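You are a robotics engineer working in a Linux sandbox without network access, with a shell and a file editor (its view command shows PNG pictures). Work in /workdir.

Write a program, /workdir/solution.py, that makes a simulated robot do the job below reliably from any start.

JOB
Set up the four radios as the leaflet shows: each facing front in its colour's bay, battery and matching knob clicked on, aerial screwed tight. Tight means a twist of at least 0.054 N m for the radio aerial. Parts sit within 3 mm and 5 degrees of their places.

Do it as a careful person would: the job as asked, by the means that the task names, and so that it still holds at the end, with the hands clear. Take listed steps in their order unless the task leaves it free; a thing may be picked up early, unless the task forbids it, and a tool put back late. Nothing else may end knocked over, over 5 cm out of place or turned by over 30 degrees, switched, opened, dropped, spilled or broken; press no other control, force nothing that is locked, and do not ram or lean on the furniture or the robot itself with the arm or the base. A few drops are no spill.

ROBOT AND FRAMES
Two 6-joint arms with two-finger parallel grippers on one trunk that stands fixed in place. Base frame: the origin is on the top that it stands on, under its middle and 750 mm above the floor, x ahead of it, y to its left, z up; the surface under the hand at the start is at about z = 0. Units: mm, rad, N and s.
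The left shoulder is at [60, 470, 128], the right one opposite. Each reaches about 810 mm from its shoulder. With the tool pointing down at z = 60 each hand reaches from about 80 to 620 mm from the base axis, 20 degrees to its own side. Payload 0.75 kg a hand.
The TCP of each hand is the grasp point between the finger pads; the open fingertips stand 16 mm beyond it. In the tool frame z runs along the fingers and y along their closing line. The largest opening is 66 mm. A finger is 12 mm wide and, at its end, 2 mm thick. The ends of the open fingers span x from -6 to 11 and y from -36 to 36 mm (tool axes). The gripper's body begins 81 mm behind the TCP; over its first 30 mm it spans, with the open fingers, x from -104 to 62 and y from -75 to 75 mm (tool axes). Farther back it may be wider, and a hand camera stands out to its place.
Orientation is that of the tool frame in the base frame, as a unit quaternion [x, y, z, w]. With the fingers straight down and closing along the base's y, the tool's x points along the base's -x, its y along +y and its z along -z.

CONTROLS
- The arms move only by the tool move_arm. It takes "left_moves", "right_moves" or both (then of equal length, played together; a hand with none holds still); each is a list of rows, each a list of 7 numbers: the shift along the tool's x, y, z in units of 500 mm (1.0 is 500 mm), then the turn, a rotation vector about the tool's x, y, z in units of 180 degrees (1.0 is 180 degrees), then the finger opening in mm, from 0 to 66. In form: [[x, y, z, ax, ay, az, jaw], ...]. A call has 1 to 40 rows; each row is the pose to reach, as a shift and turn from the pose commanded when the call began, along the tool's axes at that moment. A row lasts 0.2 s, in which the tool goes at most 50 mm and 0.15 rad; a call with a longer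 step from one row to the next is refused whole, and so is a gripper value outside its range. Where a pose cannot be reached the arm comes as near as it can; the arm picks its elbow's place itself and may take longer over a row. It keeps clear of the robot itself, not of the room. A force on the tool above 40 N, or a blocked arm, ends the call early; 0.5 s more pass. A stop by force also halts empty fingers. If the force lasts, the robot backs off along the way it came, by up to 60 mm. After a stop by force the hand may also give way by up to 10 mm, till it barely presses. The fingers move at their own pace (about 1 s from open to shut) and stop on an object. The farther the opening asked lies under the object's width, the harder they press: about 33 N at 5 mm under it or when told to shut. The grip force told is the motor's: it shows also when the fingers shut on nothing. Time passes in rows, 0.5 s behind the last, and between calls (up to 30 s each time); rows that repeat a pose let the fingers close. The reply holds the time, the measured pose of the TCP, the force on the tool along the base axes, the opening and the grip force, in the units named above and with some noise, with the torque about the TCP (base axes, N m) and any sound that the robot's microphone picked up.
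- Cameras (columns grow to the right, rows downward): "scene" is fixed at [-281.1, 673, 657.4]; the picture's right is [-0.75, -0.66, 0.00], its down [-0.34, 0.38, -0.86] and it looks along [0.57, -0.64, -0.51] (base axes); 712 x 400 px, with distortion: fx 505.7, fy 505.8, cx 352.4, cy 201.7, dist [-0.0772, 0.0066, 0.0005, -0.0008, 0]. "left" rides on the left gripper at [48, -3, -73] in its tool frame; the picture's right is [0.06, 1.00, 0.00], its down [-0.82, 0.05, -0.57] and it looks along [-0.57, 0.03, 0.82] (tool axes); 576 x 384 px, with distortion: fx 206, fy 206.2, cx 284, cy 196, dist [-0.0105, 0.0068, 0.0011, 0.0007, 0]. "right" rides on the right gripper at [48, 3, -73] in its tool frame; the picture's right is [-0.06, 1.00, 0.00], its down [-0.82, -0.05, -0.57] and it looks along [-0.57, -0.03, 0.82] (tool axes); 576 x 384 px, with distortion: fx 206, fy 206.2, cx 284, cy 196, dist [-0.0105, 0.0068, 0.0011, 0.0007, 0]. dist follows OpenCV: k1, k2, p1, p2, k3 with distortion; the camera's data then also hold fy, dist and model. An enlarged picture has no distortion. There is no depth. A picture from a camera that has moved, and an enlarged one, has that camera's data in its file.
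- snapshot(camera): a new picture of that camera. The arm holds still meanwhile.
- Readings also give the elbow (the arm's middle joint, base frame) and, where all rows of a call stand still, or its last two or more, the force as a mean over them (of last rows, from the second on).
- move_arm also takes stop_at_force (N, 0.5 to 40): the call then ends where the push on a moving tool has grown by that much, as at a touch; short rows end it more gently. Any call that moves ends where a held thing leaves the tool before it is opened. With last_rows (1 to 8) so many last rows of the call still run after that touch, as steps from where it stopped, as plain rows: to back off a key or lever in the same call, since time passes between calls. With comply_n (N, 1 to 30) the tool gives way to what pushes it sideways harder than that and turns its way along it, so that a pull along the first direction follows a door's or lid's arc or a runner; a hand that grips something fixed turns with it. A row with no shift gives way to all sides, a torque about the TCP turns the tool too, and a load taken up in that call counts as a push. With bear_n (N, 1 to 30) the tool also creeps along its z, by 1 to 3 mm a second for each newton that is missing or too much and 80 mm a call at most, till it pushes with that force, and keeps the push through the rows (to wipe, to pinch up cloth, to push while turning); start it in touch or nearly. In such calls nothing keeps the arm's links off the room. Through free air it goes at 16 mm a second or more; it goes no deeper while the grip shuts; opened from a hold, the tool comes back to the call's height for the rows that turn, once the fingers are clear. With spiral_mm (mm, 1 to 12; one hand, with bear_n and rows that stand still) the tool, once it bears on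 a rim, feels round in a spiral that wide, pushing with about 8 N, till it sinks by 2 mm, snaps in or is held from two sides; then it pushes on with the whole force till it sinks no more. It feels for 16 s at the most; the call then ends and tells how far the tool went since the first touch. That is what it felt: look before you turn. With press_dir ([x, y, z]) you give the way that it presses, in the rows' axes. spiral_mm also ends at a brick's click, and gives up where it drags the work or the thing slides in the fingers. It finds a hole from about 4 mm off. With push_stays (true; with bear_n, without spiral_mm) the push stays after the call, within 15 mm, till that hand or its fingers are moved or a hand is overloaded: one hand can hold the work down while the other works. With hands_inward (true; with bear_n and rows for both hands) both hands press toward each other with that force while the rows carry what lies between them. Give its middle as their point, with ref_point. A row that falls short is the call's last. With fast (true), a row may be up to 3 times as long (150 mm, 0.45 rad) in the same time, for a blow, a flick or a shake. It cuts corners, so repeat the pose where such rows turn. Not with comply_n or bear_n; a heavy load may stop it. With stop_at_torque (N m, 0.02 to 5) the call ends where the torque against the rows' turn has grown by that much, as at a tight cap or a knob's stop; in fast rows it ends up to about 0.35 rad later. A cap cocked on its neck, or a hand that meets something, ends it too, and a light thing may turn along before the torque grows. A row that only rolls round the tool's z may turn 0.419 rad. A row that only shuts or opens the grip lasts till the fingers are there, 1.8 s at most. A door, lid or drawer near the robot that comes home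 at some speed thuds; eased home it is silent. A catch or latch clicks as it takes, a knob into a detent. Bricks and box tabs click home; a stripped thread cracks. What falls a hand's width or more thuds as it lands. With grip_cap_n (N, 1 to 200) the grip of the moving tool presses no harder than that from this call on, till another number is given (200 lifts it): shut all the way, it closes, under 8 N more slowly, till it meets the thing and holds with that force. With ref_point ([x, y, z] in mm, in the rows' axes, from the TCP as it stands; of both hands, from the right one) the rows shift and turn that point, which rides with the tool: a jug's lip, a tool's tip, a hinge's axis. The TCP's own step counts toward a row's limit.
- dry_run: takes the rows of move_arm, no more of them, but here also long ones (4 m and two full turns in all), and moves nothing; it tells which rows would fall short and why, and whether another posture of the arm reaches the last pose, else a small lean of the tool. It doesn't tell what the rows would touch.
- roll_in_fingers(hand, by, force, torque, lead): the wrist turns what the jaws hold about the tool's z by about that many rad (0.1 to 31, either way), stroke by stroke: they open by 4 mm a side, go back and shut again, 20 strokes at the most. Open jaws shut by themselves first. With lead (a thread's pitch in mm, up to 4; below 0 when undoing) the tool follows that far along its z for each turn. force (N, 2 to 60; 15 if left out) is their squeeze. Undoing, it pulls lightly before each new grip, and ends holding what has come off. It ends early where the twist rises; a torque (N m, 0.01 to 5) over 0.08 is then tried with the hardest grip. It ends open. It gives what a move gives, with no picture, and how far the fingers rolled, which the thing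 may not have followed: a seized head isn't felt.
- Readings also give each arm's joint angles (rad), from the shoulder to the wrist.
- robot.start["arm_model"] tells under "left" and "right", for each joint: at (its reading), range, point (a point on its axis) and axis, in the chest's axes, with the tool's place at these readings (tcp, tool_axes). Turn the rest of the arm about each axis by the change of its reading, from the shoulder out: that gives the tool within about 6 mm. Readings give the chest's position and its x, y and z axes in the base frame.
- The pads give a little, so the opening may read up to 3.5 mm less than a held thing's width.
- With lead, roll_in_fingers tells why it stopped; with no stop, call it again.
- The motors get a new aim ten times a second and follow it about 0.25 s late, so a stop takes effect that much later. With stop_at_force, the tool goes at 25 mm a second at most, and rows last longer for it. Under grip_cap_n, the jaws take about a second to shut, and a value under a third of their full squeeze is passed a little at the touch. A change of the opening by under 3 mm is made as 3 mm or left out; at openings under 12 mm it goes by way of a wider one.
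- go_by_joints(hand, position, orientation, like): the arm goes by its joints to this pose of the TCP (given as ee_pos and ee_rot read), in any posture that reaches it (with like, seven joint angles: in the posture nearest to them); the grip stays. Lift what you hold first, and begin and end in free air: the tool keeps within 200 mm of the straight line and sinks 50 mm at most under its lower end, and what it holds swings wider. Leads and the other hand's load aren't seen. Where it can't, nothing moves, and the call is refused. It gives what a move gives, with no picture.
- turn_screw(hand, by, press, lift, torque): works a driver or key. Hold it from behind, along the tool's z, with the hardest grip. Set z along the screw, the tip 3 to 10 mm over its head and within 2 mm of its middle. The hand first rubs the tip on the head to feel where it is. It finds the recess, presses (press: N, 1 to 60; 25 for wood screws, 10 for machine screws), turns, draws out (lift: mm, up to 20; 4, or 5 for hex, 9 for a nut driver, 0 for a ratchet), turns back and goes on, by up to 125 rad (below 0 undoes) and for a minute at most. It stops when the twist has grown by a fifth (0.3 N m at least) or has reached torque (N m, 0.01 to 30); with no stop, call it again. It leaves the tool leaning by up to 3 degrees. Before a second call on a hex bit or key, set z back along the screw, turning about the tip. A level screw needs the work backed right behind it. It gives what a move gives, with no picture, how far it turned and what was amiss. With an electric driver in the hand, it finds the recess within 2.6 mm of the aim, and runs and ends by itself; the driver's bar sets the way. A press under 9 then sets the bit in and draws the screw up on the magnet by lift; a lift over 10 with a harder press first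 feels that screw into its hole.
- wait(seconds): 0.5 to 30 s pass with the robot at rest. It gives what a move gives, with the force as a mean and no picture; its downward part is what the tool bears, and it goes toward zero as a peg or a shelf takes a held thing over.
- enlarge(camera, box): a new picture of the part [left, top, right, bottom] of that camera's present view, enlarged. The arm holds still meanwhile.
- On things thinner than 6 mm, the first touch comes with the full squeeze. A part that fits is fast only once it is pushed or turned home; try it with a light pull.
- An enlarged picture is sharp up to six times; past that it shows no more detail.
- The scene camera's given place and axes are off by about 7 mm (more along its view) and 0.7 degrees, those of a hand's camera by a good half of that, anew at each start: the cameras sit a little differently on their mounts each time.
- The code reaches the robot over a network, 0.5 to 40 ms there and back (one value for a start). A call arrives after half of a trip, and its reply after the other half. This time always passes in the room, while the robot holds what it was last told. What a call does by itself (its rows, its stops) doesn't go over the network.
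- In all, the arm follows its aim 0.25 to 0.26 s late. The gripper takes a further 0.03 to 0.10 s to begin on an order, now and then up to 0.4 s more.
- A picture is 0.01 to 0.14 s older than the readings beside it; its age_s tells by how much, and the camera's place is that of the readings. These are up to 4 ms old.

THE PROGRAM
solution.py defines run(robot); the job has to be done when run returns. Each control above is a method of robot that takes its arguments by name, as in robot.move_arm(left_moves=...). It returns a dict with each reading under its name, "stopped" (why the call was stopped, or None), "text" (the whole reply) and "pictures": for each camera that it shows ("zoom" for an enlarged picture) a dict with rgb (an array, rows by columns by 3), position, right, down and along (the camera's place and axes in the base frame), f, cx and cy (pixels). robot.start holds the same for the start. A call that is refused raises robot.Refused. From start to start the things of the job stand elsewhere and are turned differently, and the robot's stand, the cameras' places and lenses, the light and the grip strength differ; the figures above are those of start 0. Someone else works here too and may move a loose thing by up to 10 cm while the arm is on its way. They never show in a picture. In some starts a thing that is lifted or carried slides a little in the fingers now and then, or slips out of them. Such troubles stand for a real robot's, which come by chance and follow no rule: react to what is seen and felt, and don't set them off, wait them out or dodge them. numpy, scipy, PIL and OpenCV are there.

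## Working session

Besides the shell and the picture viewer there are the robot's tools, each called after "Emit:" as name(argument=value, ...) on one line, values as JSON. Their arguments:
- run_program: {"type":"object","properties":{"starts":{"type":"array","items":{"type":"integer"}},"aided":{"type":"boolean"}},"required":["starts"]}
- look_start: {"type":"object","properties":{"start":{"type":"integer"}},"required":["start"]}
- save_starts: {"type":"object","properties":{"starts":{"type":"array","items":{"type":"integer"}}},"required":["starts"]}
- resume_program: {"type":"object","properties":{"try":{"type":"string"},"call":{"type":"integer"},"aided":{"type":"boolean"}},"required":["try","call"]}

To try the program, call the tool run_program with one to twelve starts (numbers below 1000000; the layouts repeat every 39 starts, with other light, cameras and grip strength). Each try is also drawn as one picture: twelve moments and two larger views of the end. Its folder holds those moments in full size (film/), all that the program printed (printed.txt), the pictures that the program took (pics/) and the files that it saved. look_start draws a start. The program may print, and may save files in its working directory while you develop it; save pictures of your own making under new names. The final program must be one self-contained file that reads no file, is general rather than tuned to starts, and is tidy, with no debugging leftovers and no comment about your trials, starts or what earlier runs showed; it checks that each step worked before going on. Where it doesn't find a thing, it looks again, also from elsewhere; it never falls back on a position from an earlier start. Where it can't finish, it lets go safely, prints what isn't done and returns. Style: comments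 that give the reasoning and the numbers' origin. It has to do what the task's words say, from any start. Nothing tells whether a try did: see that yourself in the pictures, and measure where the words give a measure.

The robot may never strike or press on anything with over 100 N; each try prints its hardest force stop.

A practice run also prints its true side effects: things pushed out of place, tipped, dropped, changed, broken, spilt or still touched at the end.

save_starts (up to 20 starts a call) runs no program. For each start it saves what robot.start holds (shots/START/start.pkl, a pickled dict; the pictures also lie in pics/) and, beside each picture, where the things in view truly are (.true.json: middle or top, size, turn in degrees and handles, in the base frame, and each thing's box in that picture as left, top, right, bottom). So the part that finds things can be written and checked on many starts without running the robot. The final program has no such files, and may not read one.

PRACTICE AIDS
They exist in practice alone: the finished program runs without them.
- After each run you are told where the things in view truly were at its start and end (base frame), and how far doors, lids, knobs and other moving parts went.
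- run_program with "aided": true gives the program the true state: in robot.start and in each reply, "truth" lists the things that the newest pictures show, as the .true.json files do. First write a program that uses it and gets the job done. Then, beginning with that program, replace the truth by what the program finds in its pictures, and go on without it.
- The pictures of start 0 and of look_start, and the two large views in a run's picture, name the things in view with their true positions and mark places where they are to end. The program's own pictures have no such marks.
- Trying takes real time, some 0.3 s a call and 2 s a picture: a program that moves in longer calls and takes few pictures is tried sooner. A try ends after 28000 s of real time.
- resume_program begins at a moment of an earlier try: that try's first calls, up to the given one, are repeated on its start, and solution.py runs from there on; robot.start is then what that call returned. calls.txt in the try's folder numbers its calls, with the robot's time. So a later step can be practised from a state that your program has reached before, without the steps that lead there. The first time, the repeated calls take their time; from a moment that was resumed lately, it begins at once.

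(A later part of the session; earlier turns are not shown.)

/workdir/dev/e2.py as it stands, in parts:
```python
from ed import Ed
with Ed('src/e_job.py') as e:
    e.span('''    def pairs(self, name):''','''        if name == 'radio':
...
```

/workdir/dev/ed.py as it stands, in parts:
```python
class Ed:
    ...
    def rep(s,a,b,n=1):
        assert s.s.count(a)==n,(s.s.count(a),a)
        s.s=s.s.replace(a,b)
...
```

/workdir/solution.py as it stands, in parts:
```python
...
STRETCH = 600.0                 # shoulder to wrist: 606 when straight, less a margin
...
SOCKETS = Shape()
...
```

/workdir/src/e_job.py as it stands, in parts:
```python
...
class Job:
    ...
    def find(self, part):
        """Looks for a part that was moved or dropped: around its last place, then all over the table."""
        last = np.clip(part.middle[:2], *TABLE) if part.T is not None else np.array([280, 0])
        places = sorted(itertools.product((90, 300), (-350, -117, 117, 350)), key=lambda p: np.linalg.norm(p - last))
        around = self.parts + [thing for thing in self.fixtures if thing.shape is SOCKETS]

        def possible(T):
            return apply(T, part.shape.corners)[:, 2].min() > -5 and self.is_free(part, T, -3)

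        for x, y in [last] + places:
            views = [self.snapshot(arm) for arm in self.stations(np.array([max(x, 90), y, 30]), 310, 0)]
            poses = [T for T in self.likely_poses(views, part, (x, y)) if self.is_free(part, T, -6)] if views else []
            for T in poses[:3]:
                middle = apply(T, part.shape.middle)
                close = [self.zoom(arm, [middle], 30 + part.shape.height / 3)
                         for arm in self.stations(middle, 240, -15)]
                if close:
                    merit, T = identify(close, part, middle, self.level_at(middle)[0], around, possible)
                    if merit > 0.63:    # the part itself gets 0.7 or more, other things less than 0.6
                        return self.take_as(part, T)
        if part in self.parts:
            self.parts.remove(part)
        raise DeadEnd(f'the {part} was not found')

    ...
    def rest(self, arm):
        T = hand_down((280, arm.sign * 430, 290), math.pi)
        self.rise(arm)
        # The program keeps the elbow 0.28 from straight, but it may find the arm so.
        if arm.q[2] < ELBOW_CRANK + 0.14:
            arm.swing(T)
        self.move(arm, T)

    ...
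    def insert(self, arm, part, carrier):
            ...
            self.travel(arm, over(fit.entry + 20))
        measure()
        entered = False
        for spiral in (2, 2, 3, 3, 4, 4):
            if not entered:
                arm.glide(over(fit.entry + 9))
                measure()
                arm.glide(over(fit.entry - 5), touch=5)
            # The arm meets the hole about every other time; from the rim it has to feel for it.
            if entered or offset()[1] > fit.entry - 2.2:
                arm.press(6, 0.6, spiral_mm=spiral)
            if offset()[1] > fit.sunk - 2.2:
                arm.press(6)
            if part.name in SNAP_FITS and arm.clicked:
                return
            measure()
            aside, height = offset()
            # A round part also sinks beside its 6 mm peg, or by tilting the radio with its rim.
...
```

```bash
cd /workdir/dev; python - <<'E'
from ed import Ed
with Ed('src/e_job.py') as e:
    e.rep("            # The arm meets the hole about every other time; from the rim it has to feel for it.\n",
          "            # The arm's aim is no finer than the fit's clearance, so from the rim it has to feel for the hole.\n")
    e.rep("                    if merit > 0.63:    # the part itself gets 0.7 or more, other things less than 0.6\n",
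          "                    if merit > 0.63:    # between a true fit (0.7 and more) and stray edges (under 0.6)\n")
    e.rep("        # The program keeps the elbow 0.28 from straight, but it may find the arm so.\n",
          "        # STRETCH keeps the elbow 0.28 from straight, but the arm may stand straighter at the outset.\n")
    e.rep("""        around = self.parts + [thing for thing in self.fixtures if thing.shape is SOCKETS]
""","""        around = self.parts + [thing for thing in self.fixtures if thing.shape is SOCKETS]     # may hide some of it
""")
E
./build.sh; cd ..; awk 'length>120' solution.py | wc -l; grep -n -i "truth\|open(\|pickle\|trial\|debug\|start [0-9]\|earlier\|TODO" solution.py; grep -n "print(" solution.py; python -m pyflakes solution.py 2>&1 | head; diff dev/final_055.py solution.py; cp solution.py dev/final_063.py; md5sum solution.py
```

```text
2177 solution.py
0
2125:        that lacks an earlier part waits for it, since the later ones would be in the fingers' way."""
2128:        earlier = list(FITS).index(name) - 1 if in_order else 0
2131:                and sum(other.home is part and other.is_done for other in self.parts) >= earlier]
2119:            print(trouble)
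2155:                    print(trouble)
2164:            print(trouble)
2169:            print(trouble)
2173:        print('Not done: ' + ', '.join(left) if left else 'All four radios are set up.')
python3.13: No module named pyflakes
980c980,981
<         if unit(apply(inverse(T), view.T[:3, 3]) - points.mean(0)) @ normal > 0.2 and view.shows(pixels).all():
---
>         facing = unit(apply(inverse(T), view.T[:3, 3]) - points.mean(0)) @ normal
>         if facing > 0.2 and view.shows(pixels).all():
982c983,986
<             signs.append(0.1 if np.quantile(light, 0.06) < 0.62 * np.median(light) else -0.1)
---
>             if np.quantile(light, 0.06) < 0.62 * np.median(light):
>                 signs.append(0.1)
>             elif facing > 0.35:     # seen more nearly edge on, it may blur away
>                 signs.append(-0.1)
1186c1190
<     'aerial': [((0, 0, 22), 14), ((0, 0, 46), 10.5), ((0, 0, 7), 14)],
---
>     'aerial': [((0, 0, 22), 14), ((0, 0, 46), 10.5), ((0, 0, 6), 14), ((0, 0, 55), 10)],
1504a1509
>         around = self.parts + [thing for thing in self.fixtures if thing.shape is SOCKETS]     # may hide some of it
1517,1518c1522,1523
<                     merit, T = identify(close, part, middle, self.level_at(middle)[0], self.parts, possible)
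<                     if merit > 0.63:    # the part itself gets 0.7 or more, other things less than 0.6
---
>                     merit, T = identify(close, part, middle, self.level_at(middle)[0], around, possible)
>                     if merit > 0.63:    # between a true fit (0.7 and more) and stray edges (under 0.6)
1578c1583
<         # The program keeps the elbow 0.28 from straight, but it may find the arm so.
---
>         # STRETCH keeps the elbow 0.28 from straight, but the arm may stand straighter at the outset.
1771,1774c1776,1779
<             if hold.gap > gap and not is_among(hold.arm, T @ hold.grasp, known, 0.1):
<                 known.append((hold.arm, T @ hold.grasp))
<                 if self.is_allowed(hold.arm, T @ hold.grasp, hold.opening):
<                     yield hold
---
>             arm, tool = hold.arm, T @ hold.grasp
>             if hold.gap > gap and not is_among(arm, tool, known, 0.1) and self.is_allowed(arm, tool, hold.opening):
>                 known.append((arm, tool))
>                 yield hold
1809c1814,1817
<         _, T = sweep([EdgeMap(view, part, self.parts, 1.0)], part, part.T, lattice(13.5, 1.5))
---
>         # It may have rolled on a little since it was found.
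>         maps, about = [EdgeMap(view, part, self.parts, 1.0)], shift(*-part.middle) @ part.T
>         _, T = max((sweep(maps, part, upright(*part.middle, yaw * DEG) @ about, lattice(13.5, 1.5))
>                     for yaw in (0, -6, 6, -12, 12)), key=lambda hit: hit[0])
1886c1894
<             # The arm meets the hole about every other time; from the rim it has to feel for it.
---
>             # The arm's aim is no finer than the fit's clearance, so from the rim it has to feel for the hole.
d2a0d7c2ab7be4b6ddd17ad0b97a6454  solution.py
```

```bash
cd /workdir; md5sum solution.py dev/final_063.py; wc -l solution.py; ls runs | tail -5; ls /tmp/bash_jobs.* | wc -l
```

```text
d2a0d7c2ab7be4b6ddd17ad0b97a6454  solution.py
d2a0d7c2ab7be4b6ddd17ad0b97a6454  dev/final_063.py
2177 solution.py
062_start216
062_start217
062_start218
062_start219
062_start220
1
```

Emit:
run_program(starts=[30,31,32,33,34,35,36,37,38,69])

```text
start 30: the program ran to its end; ended at 1158 s after 875 calls; force stops 0; side effects: none; picture: runs/063_start30/film.png
truly, at the start (base frame, mm): radio charger middle [248.0, 12.0, 17.0], turned -169.0 degrees; red crew radio middle [367.0, -372.0, 63.0], turned -90.0 degrees; yellow crew radio middle [368.0, 389.0, 63.0], turned -51.0 degrees; green crew radio middle [367.0, -252.0, 63.0], turned -90.0 degrees; blue crew radio middle [372.0, 261.0, 63.0], turned 70.0 degrees; radio battery middle [297.0, -372.0, 55.0], turned -90.0 degrees; red channel knob middle [223.0, 339.0, 18.0], turned -90.0 degrees; radio aerial middle [223.0, -344.0, 40.0], turned -90.0 degrees; radio battery middle [296.0, 368.0, 55.0], turned -90.0 degrees; yellow channel knob middle [224.0, 219.0, 18.0], turned -90.0 degrees; radio battery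 middle [297.0, -252.0, 55.0], turned -90.0 degrees; green channel knob middle [223.0, -400.0, 18.0], turned -90.0 degrees; radio aerial middle [223.0, -224.0, 40.0], turned -90.0 degrees; radio battery middle [297.0, 248.0, 55.0], turned -90.0 degrees; blue channel knob middle [223.0, -280.0, 18.0], turned -90.0 degrees; radio aerial middle [223.0, 275.0, 40.0], turned -90.0 degrees
truly, at the end (base frame, mm): radio charger middle [248.0, 12.0, 17.0], turned -169.0 degrees; red crew radio middle [365.0, 21.0, 66.0], turned -168.0 degrees; yellow crew radio middle [288.0, 6.0, 66.0], turned -168.0 degrees; green crew radio middle [212.0, -9.0, 66.0], turned -168.0 degrees; blue crew radio middle [136.0, -25.0, 66.0], turned -168.0 degrees; radio battery middle [138.0, -36.0, 64.0], turned -168.0 degrees; red channel knob middle [350.0, 27.0, 119.0], turned -122.0 degrees; radio aerial middle [146.0, -13.0, 141.0], turned 153.0 degrees; radio battery middle [368.0, 10.0, 64.0], turned -167.0 degrees; yellow channel knob middle [273.0, 12.0, 119.0], turned -106.0 degrees; radio aerial middle [299.0, 17.0, 141.0], turned -133.0 degrees; radio battery middle [215.0, -20.0, 64.0], turned -168.0 degrees; green channel knob middle [197.0, -3.0, 119.0], turned 148.0 degrees; radio aerial middle [223.0, 2.0, 141.0], turned 139.0 degrees; radio battery middle [291.0, -5.0, 64.0], turned -168.0 degrees; blue channel knob middle [121.0, -19.0, 119.0], turned 147.0 degrees
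All four radios are set up.

start 31: the program ran to its end; ended at 1369 s after 1001 calls; force stops 0; side effects: none; picture: runs/063_start31/film.png
truly, at the start (base frame, mm): radio charger middle [308.0, -6.0, 17.0], turned -92.0 degrees; red crew radio middle [368.0, -367.0, 63.0], turned -89.0 degrees; yellow crew radio middle [367.0, 372.0, 63.0], turned -90.0 degrees; green crew radio middle [373.0, -232.0, 63.0], turned -14.0 degrees; blue crew radio middle [367.0, 252.0, 63.0], turned -90.0 degrees; radio battery middle [297.0, -368.0, 55.0], turned -89.0 degrees; red channel knob middle [237.0, 329.0, 18.0], turned 118.0 degrees; radio aerial middle [223.0, -341.0, 40.0], turned -89.0 degrees; radio battery middle [297.0, 372.0, 55.0], turned -90.0 degrees; yellow channel knob middle [223.0, 224.0, 18.0], turned -90.0 degrees; radio aerial middle [223.0, 400.0, 40.0], turned -90.0 degrees; radio battery middle [296.0, -248.0, 55.0], turned -89.0 degrees; green channel knob middle [217.0, -385.0, 18.0], turned -40.0 degrees; radio aerial middle [221.0, -221.0, 40.0], turned -89.0 degrees; radio battery middle [297.0, 252.0, 55.0], turned -90.0 degrees; blue channel knob middle [222.0, -277.0, 18.0], turned -89.0 degrees
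truly, at the end (base frame, mm): radio charger middle [308.0, -6.0, 17.0], turned -92.0 degrees; red crew radio middle [327.0, 110.0, 66.0], turned -92.0 degrees; yellow crew radio middle [324.0, 32.0, 66.0], turned -92.0 degrees; green crew radio middle [320.0, -46.0, 66.0], turned -91.0 degrees; blue crew radio middle [317.0, -124.0, 66.0], turned -91.0 degrees; radio battery middle [329.0, -124.0, 64.0], turned -92.0 degrees; red channel knob middle [317.0, 97.0, 119.0], turned 156.0 degrees; radio aerial middle [309.0, -111.0, 141.0], turned -134.0 degrees; radio battery middle [338.0, 110.0, 64.0], turned -92.0 degrees; yellow channel knob middle [314.0, 19.0, 119.0], turned -30.0 degrees; radio aerial middle [318.0, 123.0, 141.0], turned -57.0 degrees; radio battery middle [332.0, -46.0, 64.0], turned -92.0 degrees; green channel knob middle [311.0, -59.0, 119.0], turned -88.0 degrees; radio aerial middle [312.0, -33.0, 141.0], turned -147.0 degrees; radio battery middle [335.0, 32.0, 64.0], turned -91.0 degrees; blue channel knob middle [308.0, -137.0, 119.0], turned -137.0 degrees
All four radios are set up.

start 32: the program ran to its end; ended at 1067 s after 906 calls; force stops 0; side effects: none; picture: runs/063_start32/film.png
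truly, at the start (base frame, mm): radio charger middle [302.0, -2.0, 17.0], turned -93.0 degrees; red crew radio middle [367.0, -372.0, 63.0], turned -90.0 degrees; yellow crew radio middle [358.0, 372.0, 63.0], turned -88.0 degrees; green crew radio middle [367.0, -252.0, 63.0], turned -90.0 degrees; blue crew radio middle [363.0, 253.0, 63.0], turned -88.0 degrees; radio battery middle [297.0, -372.0, 55.0], turned -90.0 degrees; red channel knob middle [215.0, 339.0, 18.0], turned -88.0 degrees; radio aerial middle [223.0, -344.0, 40.0], turned -90.0 degrees; radio battery middle [288.0, 370.0, 55.0], turned -88.0 degrees; yellow channel knob middle [208.0, 227.0, 18.0], turned -31.0 degrees; radio aerial middle [213.0, 395.0, 40.0], turned -88.0 degrees; radio battery middle [297.0, -252.0, 55.0], turned -90.0 degrees; green channel knob middle [233.0, -403.0, 18.0], turned 160.0 degrees; radio aerial middle [223.0, -224.0, 40.0], turned -90.0 degrees; radio battery middle [292.0, 250.0, 55.0], turned -88.0 degrees; blue channel knob middle [227.0, -292.0, 18.0], turned -1.0 degrees
truly, at the end (base frame, mm): radio charger middle [302.0, -2.0, 17.0], turned -93.0 degrees; red crew radio middle [323.0, 113.0, 66.0], turned -93.0 degrees; yellow crew radio middle [319.0, 36.0, 66.0], turned -93.0 degrees; green crew radio middle [314.0, -42.0, 66.0], turned -92.0 degrees; blue crew radio middle [309.0, -120.0, 66.0], turned -93.0 degrees; radio battery middle [321.0, -121.0, 64.0], turned -93.0 degrees; red channel knob middle [314.0, 100.0, 119.0], turned -44.0 degrees; radio aerial middle [301.0, -107.0, 141.0], turned -133.0 degrees; radio battery middle [335.0, 113.0, 64.0], turned -92.0 degrees; yellow channel knob middle [309.0, 23.0, 119.0], turned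 27.0 degrees; radio aerial middle [315.0, 126.0, 141.0], turned -69.0 degrees; radio battery middle [325.0, -43.0, 64.0], turned -93.0 degrees; green channel knob middle [304.0, -55.0, 119.0], turned 128.0 degrees; radio aerial middle [305.0, -29.0, 141.0], turned -148.0 degrees; radio battery middle [330.0, 35.0, 64.0], turned -93.0 degrees; blue channel knob middle [300.0, -133.0, 119.0], turned -48.0 degrees
All four radios are set up.

start 33: the program ran to its end; ended at 1215 s after 900 calls; force stops 0; side effects: none; picture: runs/063_start33/film.png
truly, at the start (base frame, mm): radio charger middle [245.0, -8.0, 17.0], turned 121.0 degrees; red crew radio middle [367.0, -372.0, 63.0], turned -90.0 degrees; yellow crew radio middle [342.0, 376.0, 63.0], turned 7.0 degrees; green crew radio middle [377.0, -239.0, 63.0], turned 10.0 degrees; blue crew radio middle [341.0, 228.0, 63.0], turned 86.0 degrees; radio battery middle [297.0, -372.0, 55.0], turned -90.0 degrees; red channel knob middle [210.0, 338.0, 18.0], turned -92.0 degrees; radio aerial middle [223.0, -344.0, 40.0], turned -90.0 degrees; radio battery middle [284.0, 364.0, 55.0], turned -92.0 degrees; yellow channel knob middle [206.0, 218.0, 18.0], turned -92.0 degrees; radio aerial middle [212.0, 394.0, 40.0], turned -92.0 degrees; radio battery middle [297.0, -252.0, 55.0], turned -90.0 degrees; green channel knob middle [223.0, -400.0, 18.0], turned -90.0 degrees; radio aerial middle [223.0, -224.0, 40.0], turned -90.0 degrees; radio battery middle [281.0, 244.0, 55.0], turned -92.0 degrees; blue channel knob middle [239.0, -270.0, 18.0], turned 167.0 degrees
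truly, at the end (base frame, mm): radio charger middle [245.0, -8.0, 17.0], turned 121.0 degrees; red crew radio middle [293.0, -115.0, 66.0], turned 122.0 degrees; yellow crew radio middle [253.0, -48.0, 66.0], turned 122.0 degrees; green crew radio middle [213.0, 19.0, 66.0], turned 122.0 degrees; blue crew radio middle [173.0, 85.0, 66.0], turned 122.0 degrees; radio battery middle [244.0, -54.0, 64.0], turned 122.0 degrees; red channel knob middle [294.0, -99.0, 119.0], turned 1.0 degrees; radio aerial middle [268.0, -54.0, 141.0], turned 80.0 degrees; radio battery middle [203.0, 13.0, 64.0], turned 121.0 degrees; yellow channel knob middle [254.0, -32.0, 119.0], turned -180.0 degrees; radio aerial middle [227.0, 13.0, 141.0], turned 156.0 degrees; radio battery middle [284.0, -121.0, 64.0], turned 121.0 degrees; green channel knob middle [214.0, 35.0, 119.0], turned 77.0 degrees; radio aerial middle [308.0, -121.0, 141.0], turned 68.0 degrees; radio battery middle [163.0, 80.0, 64.0], turned 121.0 degrees; blue channel knob middle [174.0, 102.0, 119.0], turned 126.0 degrees
All four radios are set up.

start 34: the program ran to its end; ended at 1070 s after 849 calls; force stops 0; side effects: none; picture: runs/063_start34/film.png
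truly, at the start (base frame, mm): radio charger middle [244.0, 27.0, 17.0], turned -31.0 degrees; red crew radio middle [371.0, -306.0, 63.0], turned -65.0 degrees; yellow crew radio middle [369.0, 415.0, 63.0], turned -90.0 degrees; green crew radio middle [352.0, -191.0, 63.0], turned 135.0 degrees; blue crew radio middle [368.0, 295.0, 63.0], turned -90.0 degrees; radio battery middle [297.0, -322.0, 55.0], turned -90.0 degrees; red channel knob middle [224.0, 389.0, 18.0], turned -90.0 degrees; radio aerial middle [223.0, -294.0, 40.0], turned -90.0 degrees; radio battery middle [298.0, 416.0, 55.0], turned -90.0 degrees; yellow channel knob middle [223.0, 269.0, 18.0], turned -90.0 degrees; radio aerial middle [225.0, 445.0, 40.0], turned -90.0 degrees; radio battery middle [297.0, -202.0, 55.0], turned -90.0 degrees; green channel knob middle [223.0, -350.0, 18.0], turned -90.0 degrees; radio aerial middle [223.0, -174.0, 40.0], turned -90.0 degrees; radio battery middle [297.0, 296.0, 55.0], turned -90.0 degrees; blue channel knob middle [223.0, -230.0, 18.0], turned -90.0 degrees
truly, at the end (base frame, mm): radio charger middle [244.0, 27.0, 17.0], turned -31.0 degrees; red crew radio middle [151.0, 100.0, 66.0], turned -31.0 degrees; yellow crew radio middle [218.0, 59.0, 66.0], turned -30.0 degrees; green crew radio middle [285.0, 19.0, 66.0], turned -31.0 degrees; blue crew radio middle [351.0, -22.0, 66.0], turned -30.0 degrees; radio battery middle [357.0, -12.0, 64.0], turned -30.0 degrees; red channel knob middle [158.0, 85.0, 119.0], turned 15.0 degrees; radio aerial middle [336.0, -23.0, 141.0], turned -85.0 degrees; radio battery middle [224.0, 69.0, 64.0], turned -30.0 degrees; yellow channel knob middle [225.0, 45.0, 119.0], turned 17.0 degrees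; radio aerial middle [136.0, 99.0, 141.0], turned -12.0 degrees; radio battery middle [291.0, 29.0, 64.0], turned -31.0 degrees; green channel knob middle [292.0, 4.0, 119.0], turned -75.0 degrees; radio aerial middle [269.0, 17.0, 141.0], turned -86.0 degrees; radio battery middle [157.0, 110.0, 64.0], turned -31.0 degrees; blue channel knob middle [358.0, -37.0, 119.0], turned -91.0 degrees
All four radios are set up.

start 35: the program ran to its end; ended at 1116 s after 878 calls; force stops 0; side effects: none; picture: runs/063_start35/film.png
truly, at the start (base frame, mm): radio charger middle [267.0, -50.0, 17.0], turned -81.0 degrees; red crew radio middle [364.0, -406.0, 63.0], turned 147.0 degrees; yellow crew radio middle [370.0, 336.0, 63.0], turned -105.0 degrees; green crew radio middle [360.0, -299.0, 63.0], turned -90.0 degrees; blue crew radio middle [378.0, 210.0, 63.0], turned -173.0 degrees; radio battery middle [289.0, -419.0, 55.0], turned -90.0 degrees; red channel knob middle [223.0, 294.0, 18.0], turned -90.0 degrees; radio aerial middle [216.0, -391.0, 40.0], turned -90.0 degrees; radio battery middle [297.0, 322.0, 55.0], turned -90.0 degrees; yellow channel knob middle [213.0, 194.0, 18.0], turned -27.0 degrees; radio aerial middle [223.0, 350.0, 40.0], turned -90.0 degrees; radio battery middle [290.0, -299.0, 55.0], turned -90.0 degrees; green channel knob middle [216.0, -447.0, 18.0], turned -90.0 degrees; radio aerial middle [216.0, -271.0, 40.0], turned -90.0 degrees; radio battery middle [297.0, 202.0, 55.0], turned -90.0 degrees; radio aerial middle [223.0, 230.0, 40.0], turned -90.0 degrees
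truly, at the end (base frame, mm): radio charger middle [267.0, -50.0, 17.0], turned -81.0 degrees; red crew radio middle [263.0, 68.0, 66.0], turned -80.0 degrees; yellow crew radio middle [275.0, -9.0, 66.0], turned -80.0 degrees; green crew radio middle [287.0, -86.0, 66.0], turned -81.0 degrees; blue crew radio middle [299.0, -163.0, 66.0], turned -81.0 degrees; radio battery middle [310.0, -161.0, 64.0], turned -81.0 degrees; red channel knob middle [257.0, 53.0, 119.0], turned -35.0 degrees; radio aerial middle [288.0, -152.0, 141.0], turned -122.0 degrees; radio battery middle [274.0, 70.0, 64.0], turned -81.0 degrees; yellow channel knob middle [269.0, -24.0, 119.0], turned 86.0 degrees; radio aerial middle [252.0, 79.0, 141.0], turned -46.0 degrees; radio battery middle [298.0, -84.0, 64.0], turned -81.0 degrees; green channel knob middle [280.0, -101.0, 119.0], turned -80.0 degrees; radio aerial middle [276.0, -75.0, 141.0], turned -117.0 degrees; radio battery middle [286.0, -7.0, 64.0], turned -80.0 degrees; blue channel knob middle [292.0, -178.0, 119.0], turned -125.0 degrees
All four radios are set up.

start 36: the program ran to its end; ended at 3576 s after 2306 calls; force stops 0; side effects: none; picture: runs/063_start36/film.png
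truly, at the start (base frame, mm): radio charger middle [249.0, -3.0, 17.0], turned 45.0 degrees; red crew radio middle [363.0, -362.0, 63.0], turned -91.0 degrees; yellow crew radio middle [349.0, 348.0, 63.0], turned -169.0 degrees; green crew radio middle [362.0, -253.0, 63.0], turned -91.0 degrees; blue crew radio middle [368.0, 268.0, 63.0], turned -81.0 degrees; radio battery middle [290.0, -372.0, 55.0], turned -91.0 degrees; red channel knob middle [211.0, 331.0, 18.0], turned -86.0 degrees; radio aerial middle [217.0, -342.0, 40.0], turned -91.0 degrees; radio battery middle [282.0, 364.0, 55.0], turned -86.0 degrees; yellow channel knob middle [218.0, 211.0, 18.0], turned -86.0 degrees; radio aerial middle [207.0, 387.0, 40.0], turned -86.0 degrees; radio battery middle [312.0, -248.0, 55.0], turned 95.0 degrees; green channel knob middle [216.0, -398.0, 18.0], turned -91.0 degrees; radio aerial middle [219.0, -222.0, 40.0], turned -91.0 degrees; radio battery middle [290.0, 244.0, 55.0], turned -86.0 degrees; blue channel knob middle [218.0, -278.0, 18.0], turned -91.0 degrees
truly, at the end (base frame, mm): radio charger middle [250.0, -3.0, 17.0], turned 45.0 degrees; red crew radio middle [157.0, -76.0, 66.0], turned 46.0 degrees; yellow crew radio middle [212.0, -21.0, 66.0], turned 46.0 degrees; green crew radio middle [267.0, 35.0, 66.0], turned 46.0 degrees; blue crew radio middle [322.0, 90.0, 66.0], turned 46.0 degrees; radio battery middle [204.0, -13.0, 64.0], turned 46.0 degrees; red channel knob middle [173.0, -72.0, 119.0], turned 94.0 degrees; radio aerial middle [155.0, -91.0, 141.0], turned 4.0 degrees; radio battery middle [259.0, 43.0, 64.0], turned 46.0 degrees; radio aerial middle [265.0, 20.0, 141.0], turned 86.0 degrees; radio battery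 middle [97.0, -206.0, 46.0], turned -149.0 degrees; radio aerial middle [210.0, -36.0, 141.0], turned -10.0 degrees; radio battery middle [314.0, 98.0, 64.0], turned 46.0 degrees; blue channel knob middle [338.0, 94.0, 119.0], turned 171.0 degrees; radio aerial middle [320.0, 75.0, 141.0], turned 132.0 degrees; crew radio parts board middle [289.0, -312.0, 12.0], turned -91.0 degrees
the battery could not be fitted; the battery did not go into the red radio
the battery could not be fitted; the battery did not go into the red radio
Not done: red radio's battery

start 37: the program ran to its end; ended at 1079 s after 885 calls; force stops 0; side effects: none; picture: runs/063_start37/film.png
truly, at the start (base frame, mm): radio charger middle [287.0, 3.0, 17.0], turned -81.0 degrees; red crew radio middle [367.0, -372.0, 63.0], turned -90.0 degrees; yellow crew radio middle [370.0, 372.0, 63.0], turned -91.0 degrees; green crew radio middle [367.0, -252.0, 63.0], turned -90.0 degrees; blue crew radio middle [378.0, 231.0, 63.0], turned -108.0 degrees; radio battery middle [297.0, -372.0, 55.0], turned -90.0 degrees; red channel knob middle [226.0, 346.0, 18.0], turned -91.0 degrees; radio aerial middle [223.0, -344.0, 40.0], turned -90.0 degrees; radio battery middle [300.0, 373.0, 55.0], turned -91.0 degrees; yellow channel knob middle [225.0, 226.0, 18.0], turned -91.0 degrees; radio aerial middle [226.0, 402.0, 40.0], turned -91.0 degrees; radio battery middle [297.0, -252.0, 55.0], turned -90.0 degrees; green channel knob middle [223.0, -400.0, 18.0], turned -90.0 degrees; radio aerial middle [223.0, -224.0, 40.0], turned -90.0 degrees; radio battery middle [299.0, 253.0, 55.0], turned -91.0 degrees; blue channel knob middle [237.0, -287.0, 18.0], turned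 -78.0 degrees
truly, at the end (base frame, mm): radio charger middle [287.0, 3.0, 17.0], turned -81.0 degrees; red crew radio middle [284.0, 121.0, 66.0], turned -80.0 degrees; yellow crew radio middle [295.0, 44.0, 66.0], turned -80.0 degrees; green crew radio middle [307.0, -33.0, 66.0], turned -81.0 degrees; blue crew radio middle [318.0, -110.0, 66.0], turned -81.0 degrees; radio battery middle [330.0, -108.0, 64.0], turned -81.0 degrees; red channel knob middle [277.0, 106.0, 119.0], turned -36.0 degrees; radio aerial middle [307.0, -100.0, 141.0], turned -120.0 degrees; radio battery middle [295.0, 123.0, 64.0], turned -80.0 degrees; yellow channel knob middle [289.0, 29.0, 119.0], turned -16.0 degrees; radio aerial middle [273.0, 132.0, 141.0], turned -62.0 degrees; radio battery middle [318.0, -31.0, 64.0], turned -81.0 degrees; green channel knob middle [300.0, -48.0, 119.0], turned -80.0 degrees; radio aerial middle [296.0, -22.0, 141.0], turned -135.0 degrees; radio battery middle [307.0, 46.0, 64.0], turned -81.0 degrees; blue channel knob middle [312.0, -125.0, 119.0], turned -107.0 degrees
All four radios are set up.

start 38: the program ran to its end; ended at 1077 s after 878 calls; force stops 0; side effects: none; picture: runs/063_start38/film.png
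truly, at the start (base frame, mm): radio charger middle [239.0, -31.0, 17.0], turned -27.0 degrees; red crew radio middle [364.0, -369.0, 63.0], turned -140.0 degrees; yellow crew radio middle [367.0, 372.0, 63.0], turned -90.0 degrees; green crew radio middle [359.0, -247.0, 63.0], turned -92.0 degrees; blue crew radio middle [367.0, 252.0, 63.0], turned -90.0 degrees; radio battery middle [284.0, -364.0, 55.0], turned -92.0 degrees; red channel knob middle [211.0, 356.0, 18.0], turned -122.0 degrees; radio aerial middle [211.0, -333.0, 40.0], turned -92.0 degrees; radio battery middle [297.0, 372.0, 55.0], turned -90.0 degrees; radio aerial middle [223.0, 400.0, 40.0], turned -90.0 degrees; radio battery middle [289.0, -244.0, 55.0], turned -92.0 degrees; green channel knob middle [209.0, -389.0, 18.0], turned -92.0 degrees; radio aerial middle [216.0, -213.0, 40.0], turned -92.0 degrees; radio battery middle [297.0, 252.0, 55.0], turned -90.0 degrees; blue channel knob middle [196.0, -280.0, 18.0], turned 130.0 degrees; radio aerial middle [223.0, 280.0, 40.0], turned -90.0 degrees
truly, at the end (base frame, mm): radio charger middle [239.0, -31.0, 17.0], turned -27.0 degrees; red crew radio middle [141.0, 35.0, 66.0], turned -27.0 degrees; yellow crew radio middle [211.0, 0.0, 66.0], turned -27.0 degrees; green crew radio middle [281.0, -36.0, 66.0], turned -27.0 degrees; blue crew radio middle [350.0, -71.0, 66.0], turned -26.0 degrees; radio battery middle [355.0, -61.0, 64.0], turned -26.0 degrees; red channel knob middle [149.0, 21.0, 119.0], turned 15.0 degrees; radio aerial middle [334.0, -74.0, 141.0], turned -71.0 degrees; radio battery middle [146.0, 46.0, 64.0], turned -27.0 degrees; yellow channel knob middle [219.0, -14.0, 119.0], turned 34.0 degrees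; radio aerial middle [126.0, 33.0, 141.0], turned -13.0 degrees; radio battery middle [286.0, -26.0, 64.0], turned -26.0 degrees; green channel knob middle [289.0, -50.0, 119.0], turned -54.0 degrees; radio aerial middle [265.0, -38.0, 141.0], turned -84.0 degrees; radio battery middle [216.0, 10.0, 64.0], turned -27.0 degrees; blue channel knob middle [358.0, -85.0, 119.0], turned 133.0 degrees
All four radios are set up.

start 69: the program ran to its end; ended at 1729 s after 1196 calls; force stops 0; side effects: none; picture: runs/063_start69/film.png
truly, at the start (base frame, mm): radio charger middle [248.0, 12.0, 17.0], turned -169.0 degrees; red crew radio middle [367.0, -372.0, 63.0], turned -90.0 degrees; yellow crew radio middle [368.0, 389.0, 63.0], turned -51.0 degrees; green crew radio middle [367.0, -252.0, 63.0], turned -90.0 degrees; blue crew radio middle [372.0, 261.0, 63.0], turned 70.0 degrees; radio battery middle [297.0, -372.0, 55.0], turned -90.0 degrees; red channel knob middle [223.0, 339.0, 18.0], turned -90.0 degrees; radio aerial middle [223.0, -344.0, 40.0], turned -90.0 degrees; radio battery middle [296.0, 368.0, 55.0], turned -90.0 degrees; yellow channel knob middle [224.0, 219.0, 18.0], turned -90.0 degrees; radio aerial middle [222.0, 395.0, 40.0], turned -90.0 degrees; radio battery middle [297.0, -252.0, 55.0], turned -90.0 degrees; green channel knob middle [223.0, -400.0, 18.0], turned -90.0 degrees; radio aerial middle [223.0, -224.0, 40.0], turned -90.0 degrees; radio battery middle [297.0, 248.0, 55.0], turned -90.0 degrees; blue channel knob middle [223.0, -280.0, 18.0], turned -90.0 degrees
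truly, at the end (base frame, mm): radio charger middle [248.0, 12.0, 17.0], turned -169.0 degrees; red crew radio middle [366.0, 21.0, 66.0], turned -168.0 degrees; yellow crew radio middle [289.0, 6.0, 66.0], turned -168.0 degrees; green crew radio middle [212.0, -9.0, 66.0], turned -168.0 degrees; blue crew radio middle [136.0, -25.0, 66.0], turned -168.0 degrees; radio battery middle [138.0, -36.0, 64.0], turned -168.0 degrees; red channel knob middle [351.0, 27.0, 119.0], turned -122.0 degrees; radio aerial middle [146.0, -13.0, 141.0], turned 152.0 degrees; radio battery middle [368.0, 10.0, 64.0], turned -168.0 degrees; yellow channel knob middle [274.0, 12.0, 119.0], turned -104.0 degrees; radio aerial middle [376.0, 32.0, 141.0], turned -130.0 degrees; radio battery middle [215.0, -21.0, 64.0], turned -168.0 degrees; green channel knob middle [197.0, -4.0, 119.0], turned 148.0 degrees; radio aerial middle [223.0, 2.0, 141.0], turned 137.0 degrees; radio battery middle [291.0, -5.0, 64.0], turned -168.0 degrees; blue channel knob middle [121.0, -19.0, 119.0], turned 148.0 degrees
All four radios are set up.
```

View /workdir/runs/063_start36/film.png

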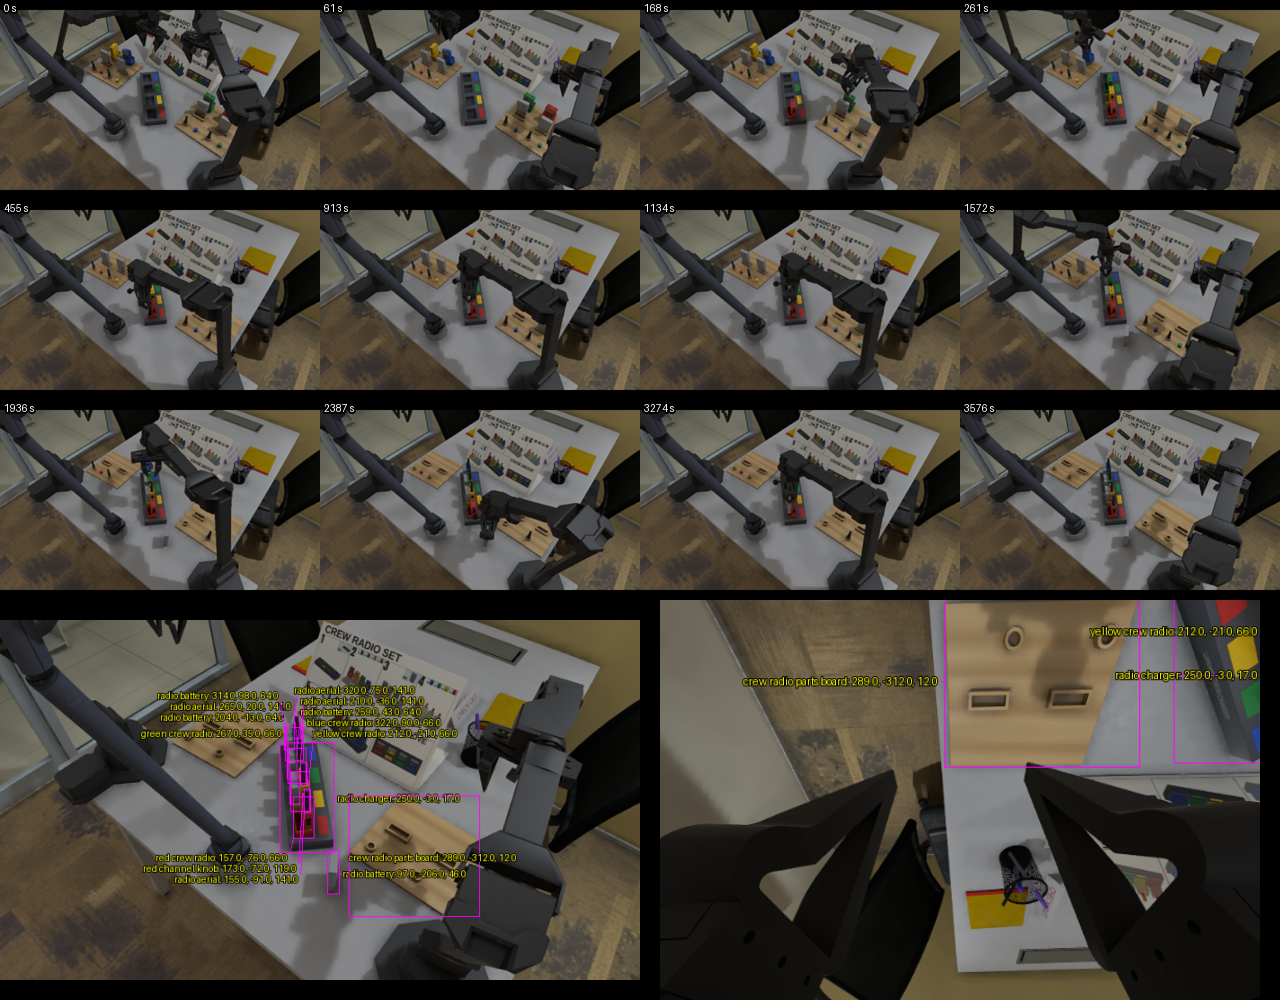

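```bash
cd /workdir; cat runs/063_start36/printed.txt; ls runs/063_start36; ls runs/063_start36/pics | wc -l; head -5 runs/063_start36/calls.txt; wc -l src/*.py; ls dev
```

```text
the battery could not be fitted; the battery did not go into the red radio
the battery could not be fitted; the battery did not go into the red radio
Not done: red radio's battery
calls.txt
film
film.png
pics
printed.txt
solution.py
1302
1 2.4 s move_arm
2 5.8 s move_arm
3 8.5 s move_arm
4 8.5 s snapshot
5 10.1 s move_arm
   109 src/a_base.py
   337 src/b_arm.py
   188 src/c_shapes.py
   517 src/d_vision.py
  1026 src/e_job.py
  2177 total
an4.py
as.py
build.sh
cal0.py
cal1.py
cal10.py
cal11.py
cal2.py
cal3.py
cal4.py
cal5.py
cal6.py
cal7.py
cal8.py
cal9.py
calx.pkl
cam_true.pkl
cl.py
e1.py
e2.py
e3.py
e4.py
e40.py
e41.py
e42.py
e5.py
e6.py
ed.py
es.py
events.py
explib.py
final_055.py
final_063.py
fs.py
fx.py
geo.pkl
ha.py
ha2.py
hc.py
hc2.py
hook.py
hs.py
ic.py
it.py
it2.py
it3.py
it4.py
j_047_start135.pkl
j_048_start158.pkl
j_048_start163.pkl
j_048_start165.pkl
k135.py
kin.py
kn.py
lc.py
lib.py
ly1.py
ly2.py
ly3.py
ly4.py
mont.py
pics
pp.py
ps.py
pv.py
rels.py
replay.py
rs.py
s1.py
s2.py
s3.py
sc1.py
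sc2.py
sc3.py
sc4.py
sc5.py
show.py
sl.py
src_027
src_036
src_044
src_046
src_048
src_052
src_055
sum.sh
sv.py
t1.py
t10.py
t11.py
t2.py
t3.py
t4.py
t5.py
t6.py
t60.py
t61.py
t7.py
t8.py
t9.py
tq.py
tr.py
v1.py
vis.py
x1.py
x10.py
x11.py
x12.py
x13.py
x14.py
x15.py
x16.py
x17.py
x18.py
x19.py
x2.py
x20.py
x21.py
x3.py
x4.py
x5.py
x6.py
x7.py
x8.py
x9.py
```

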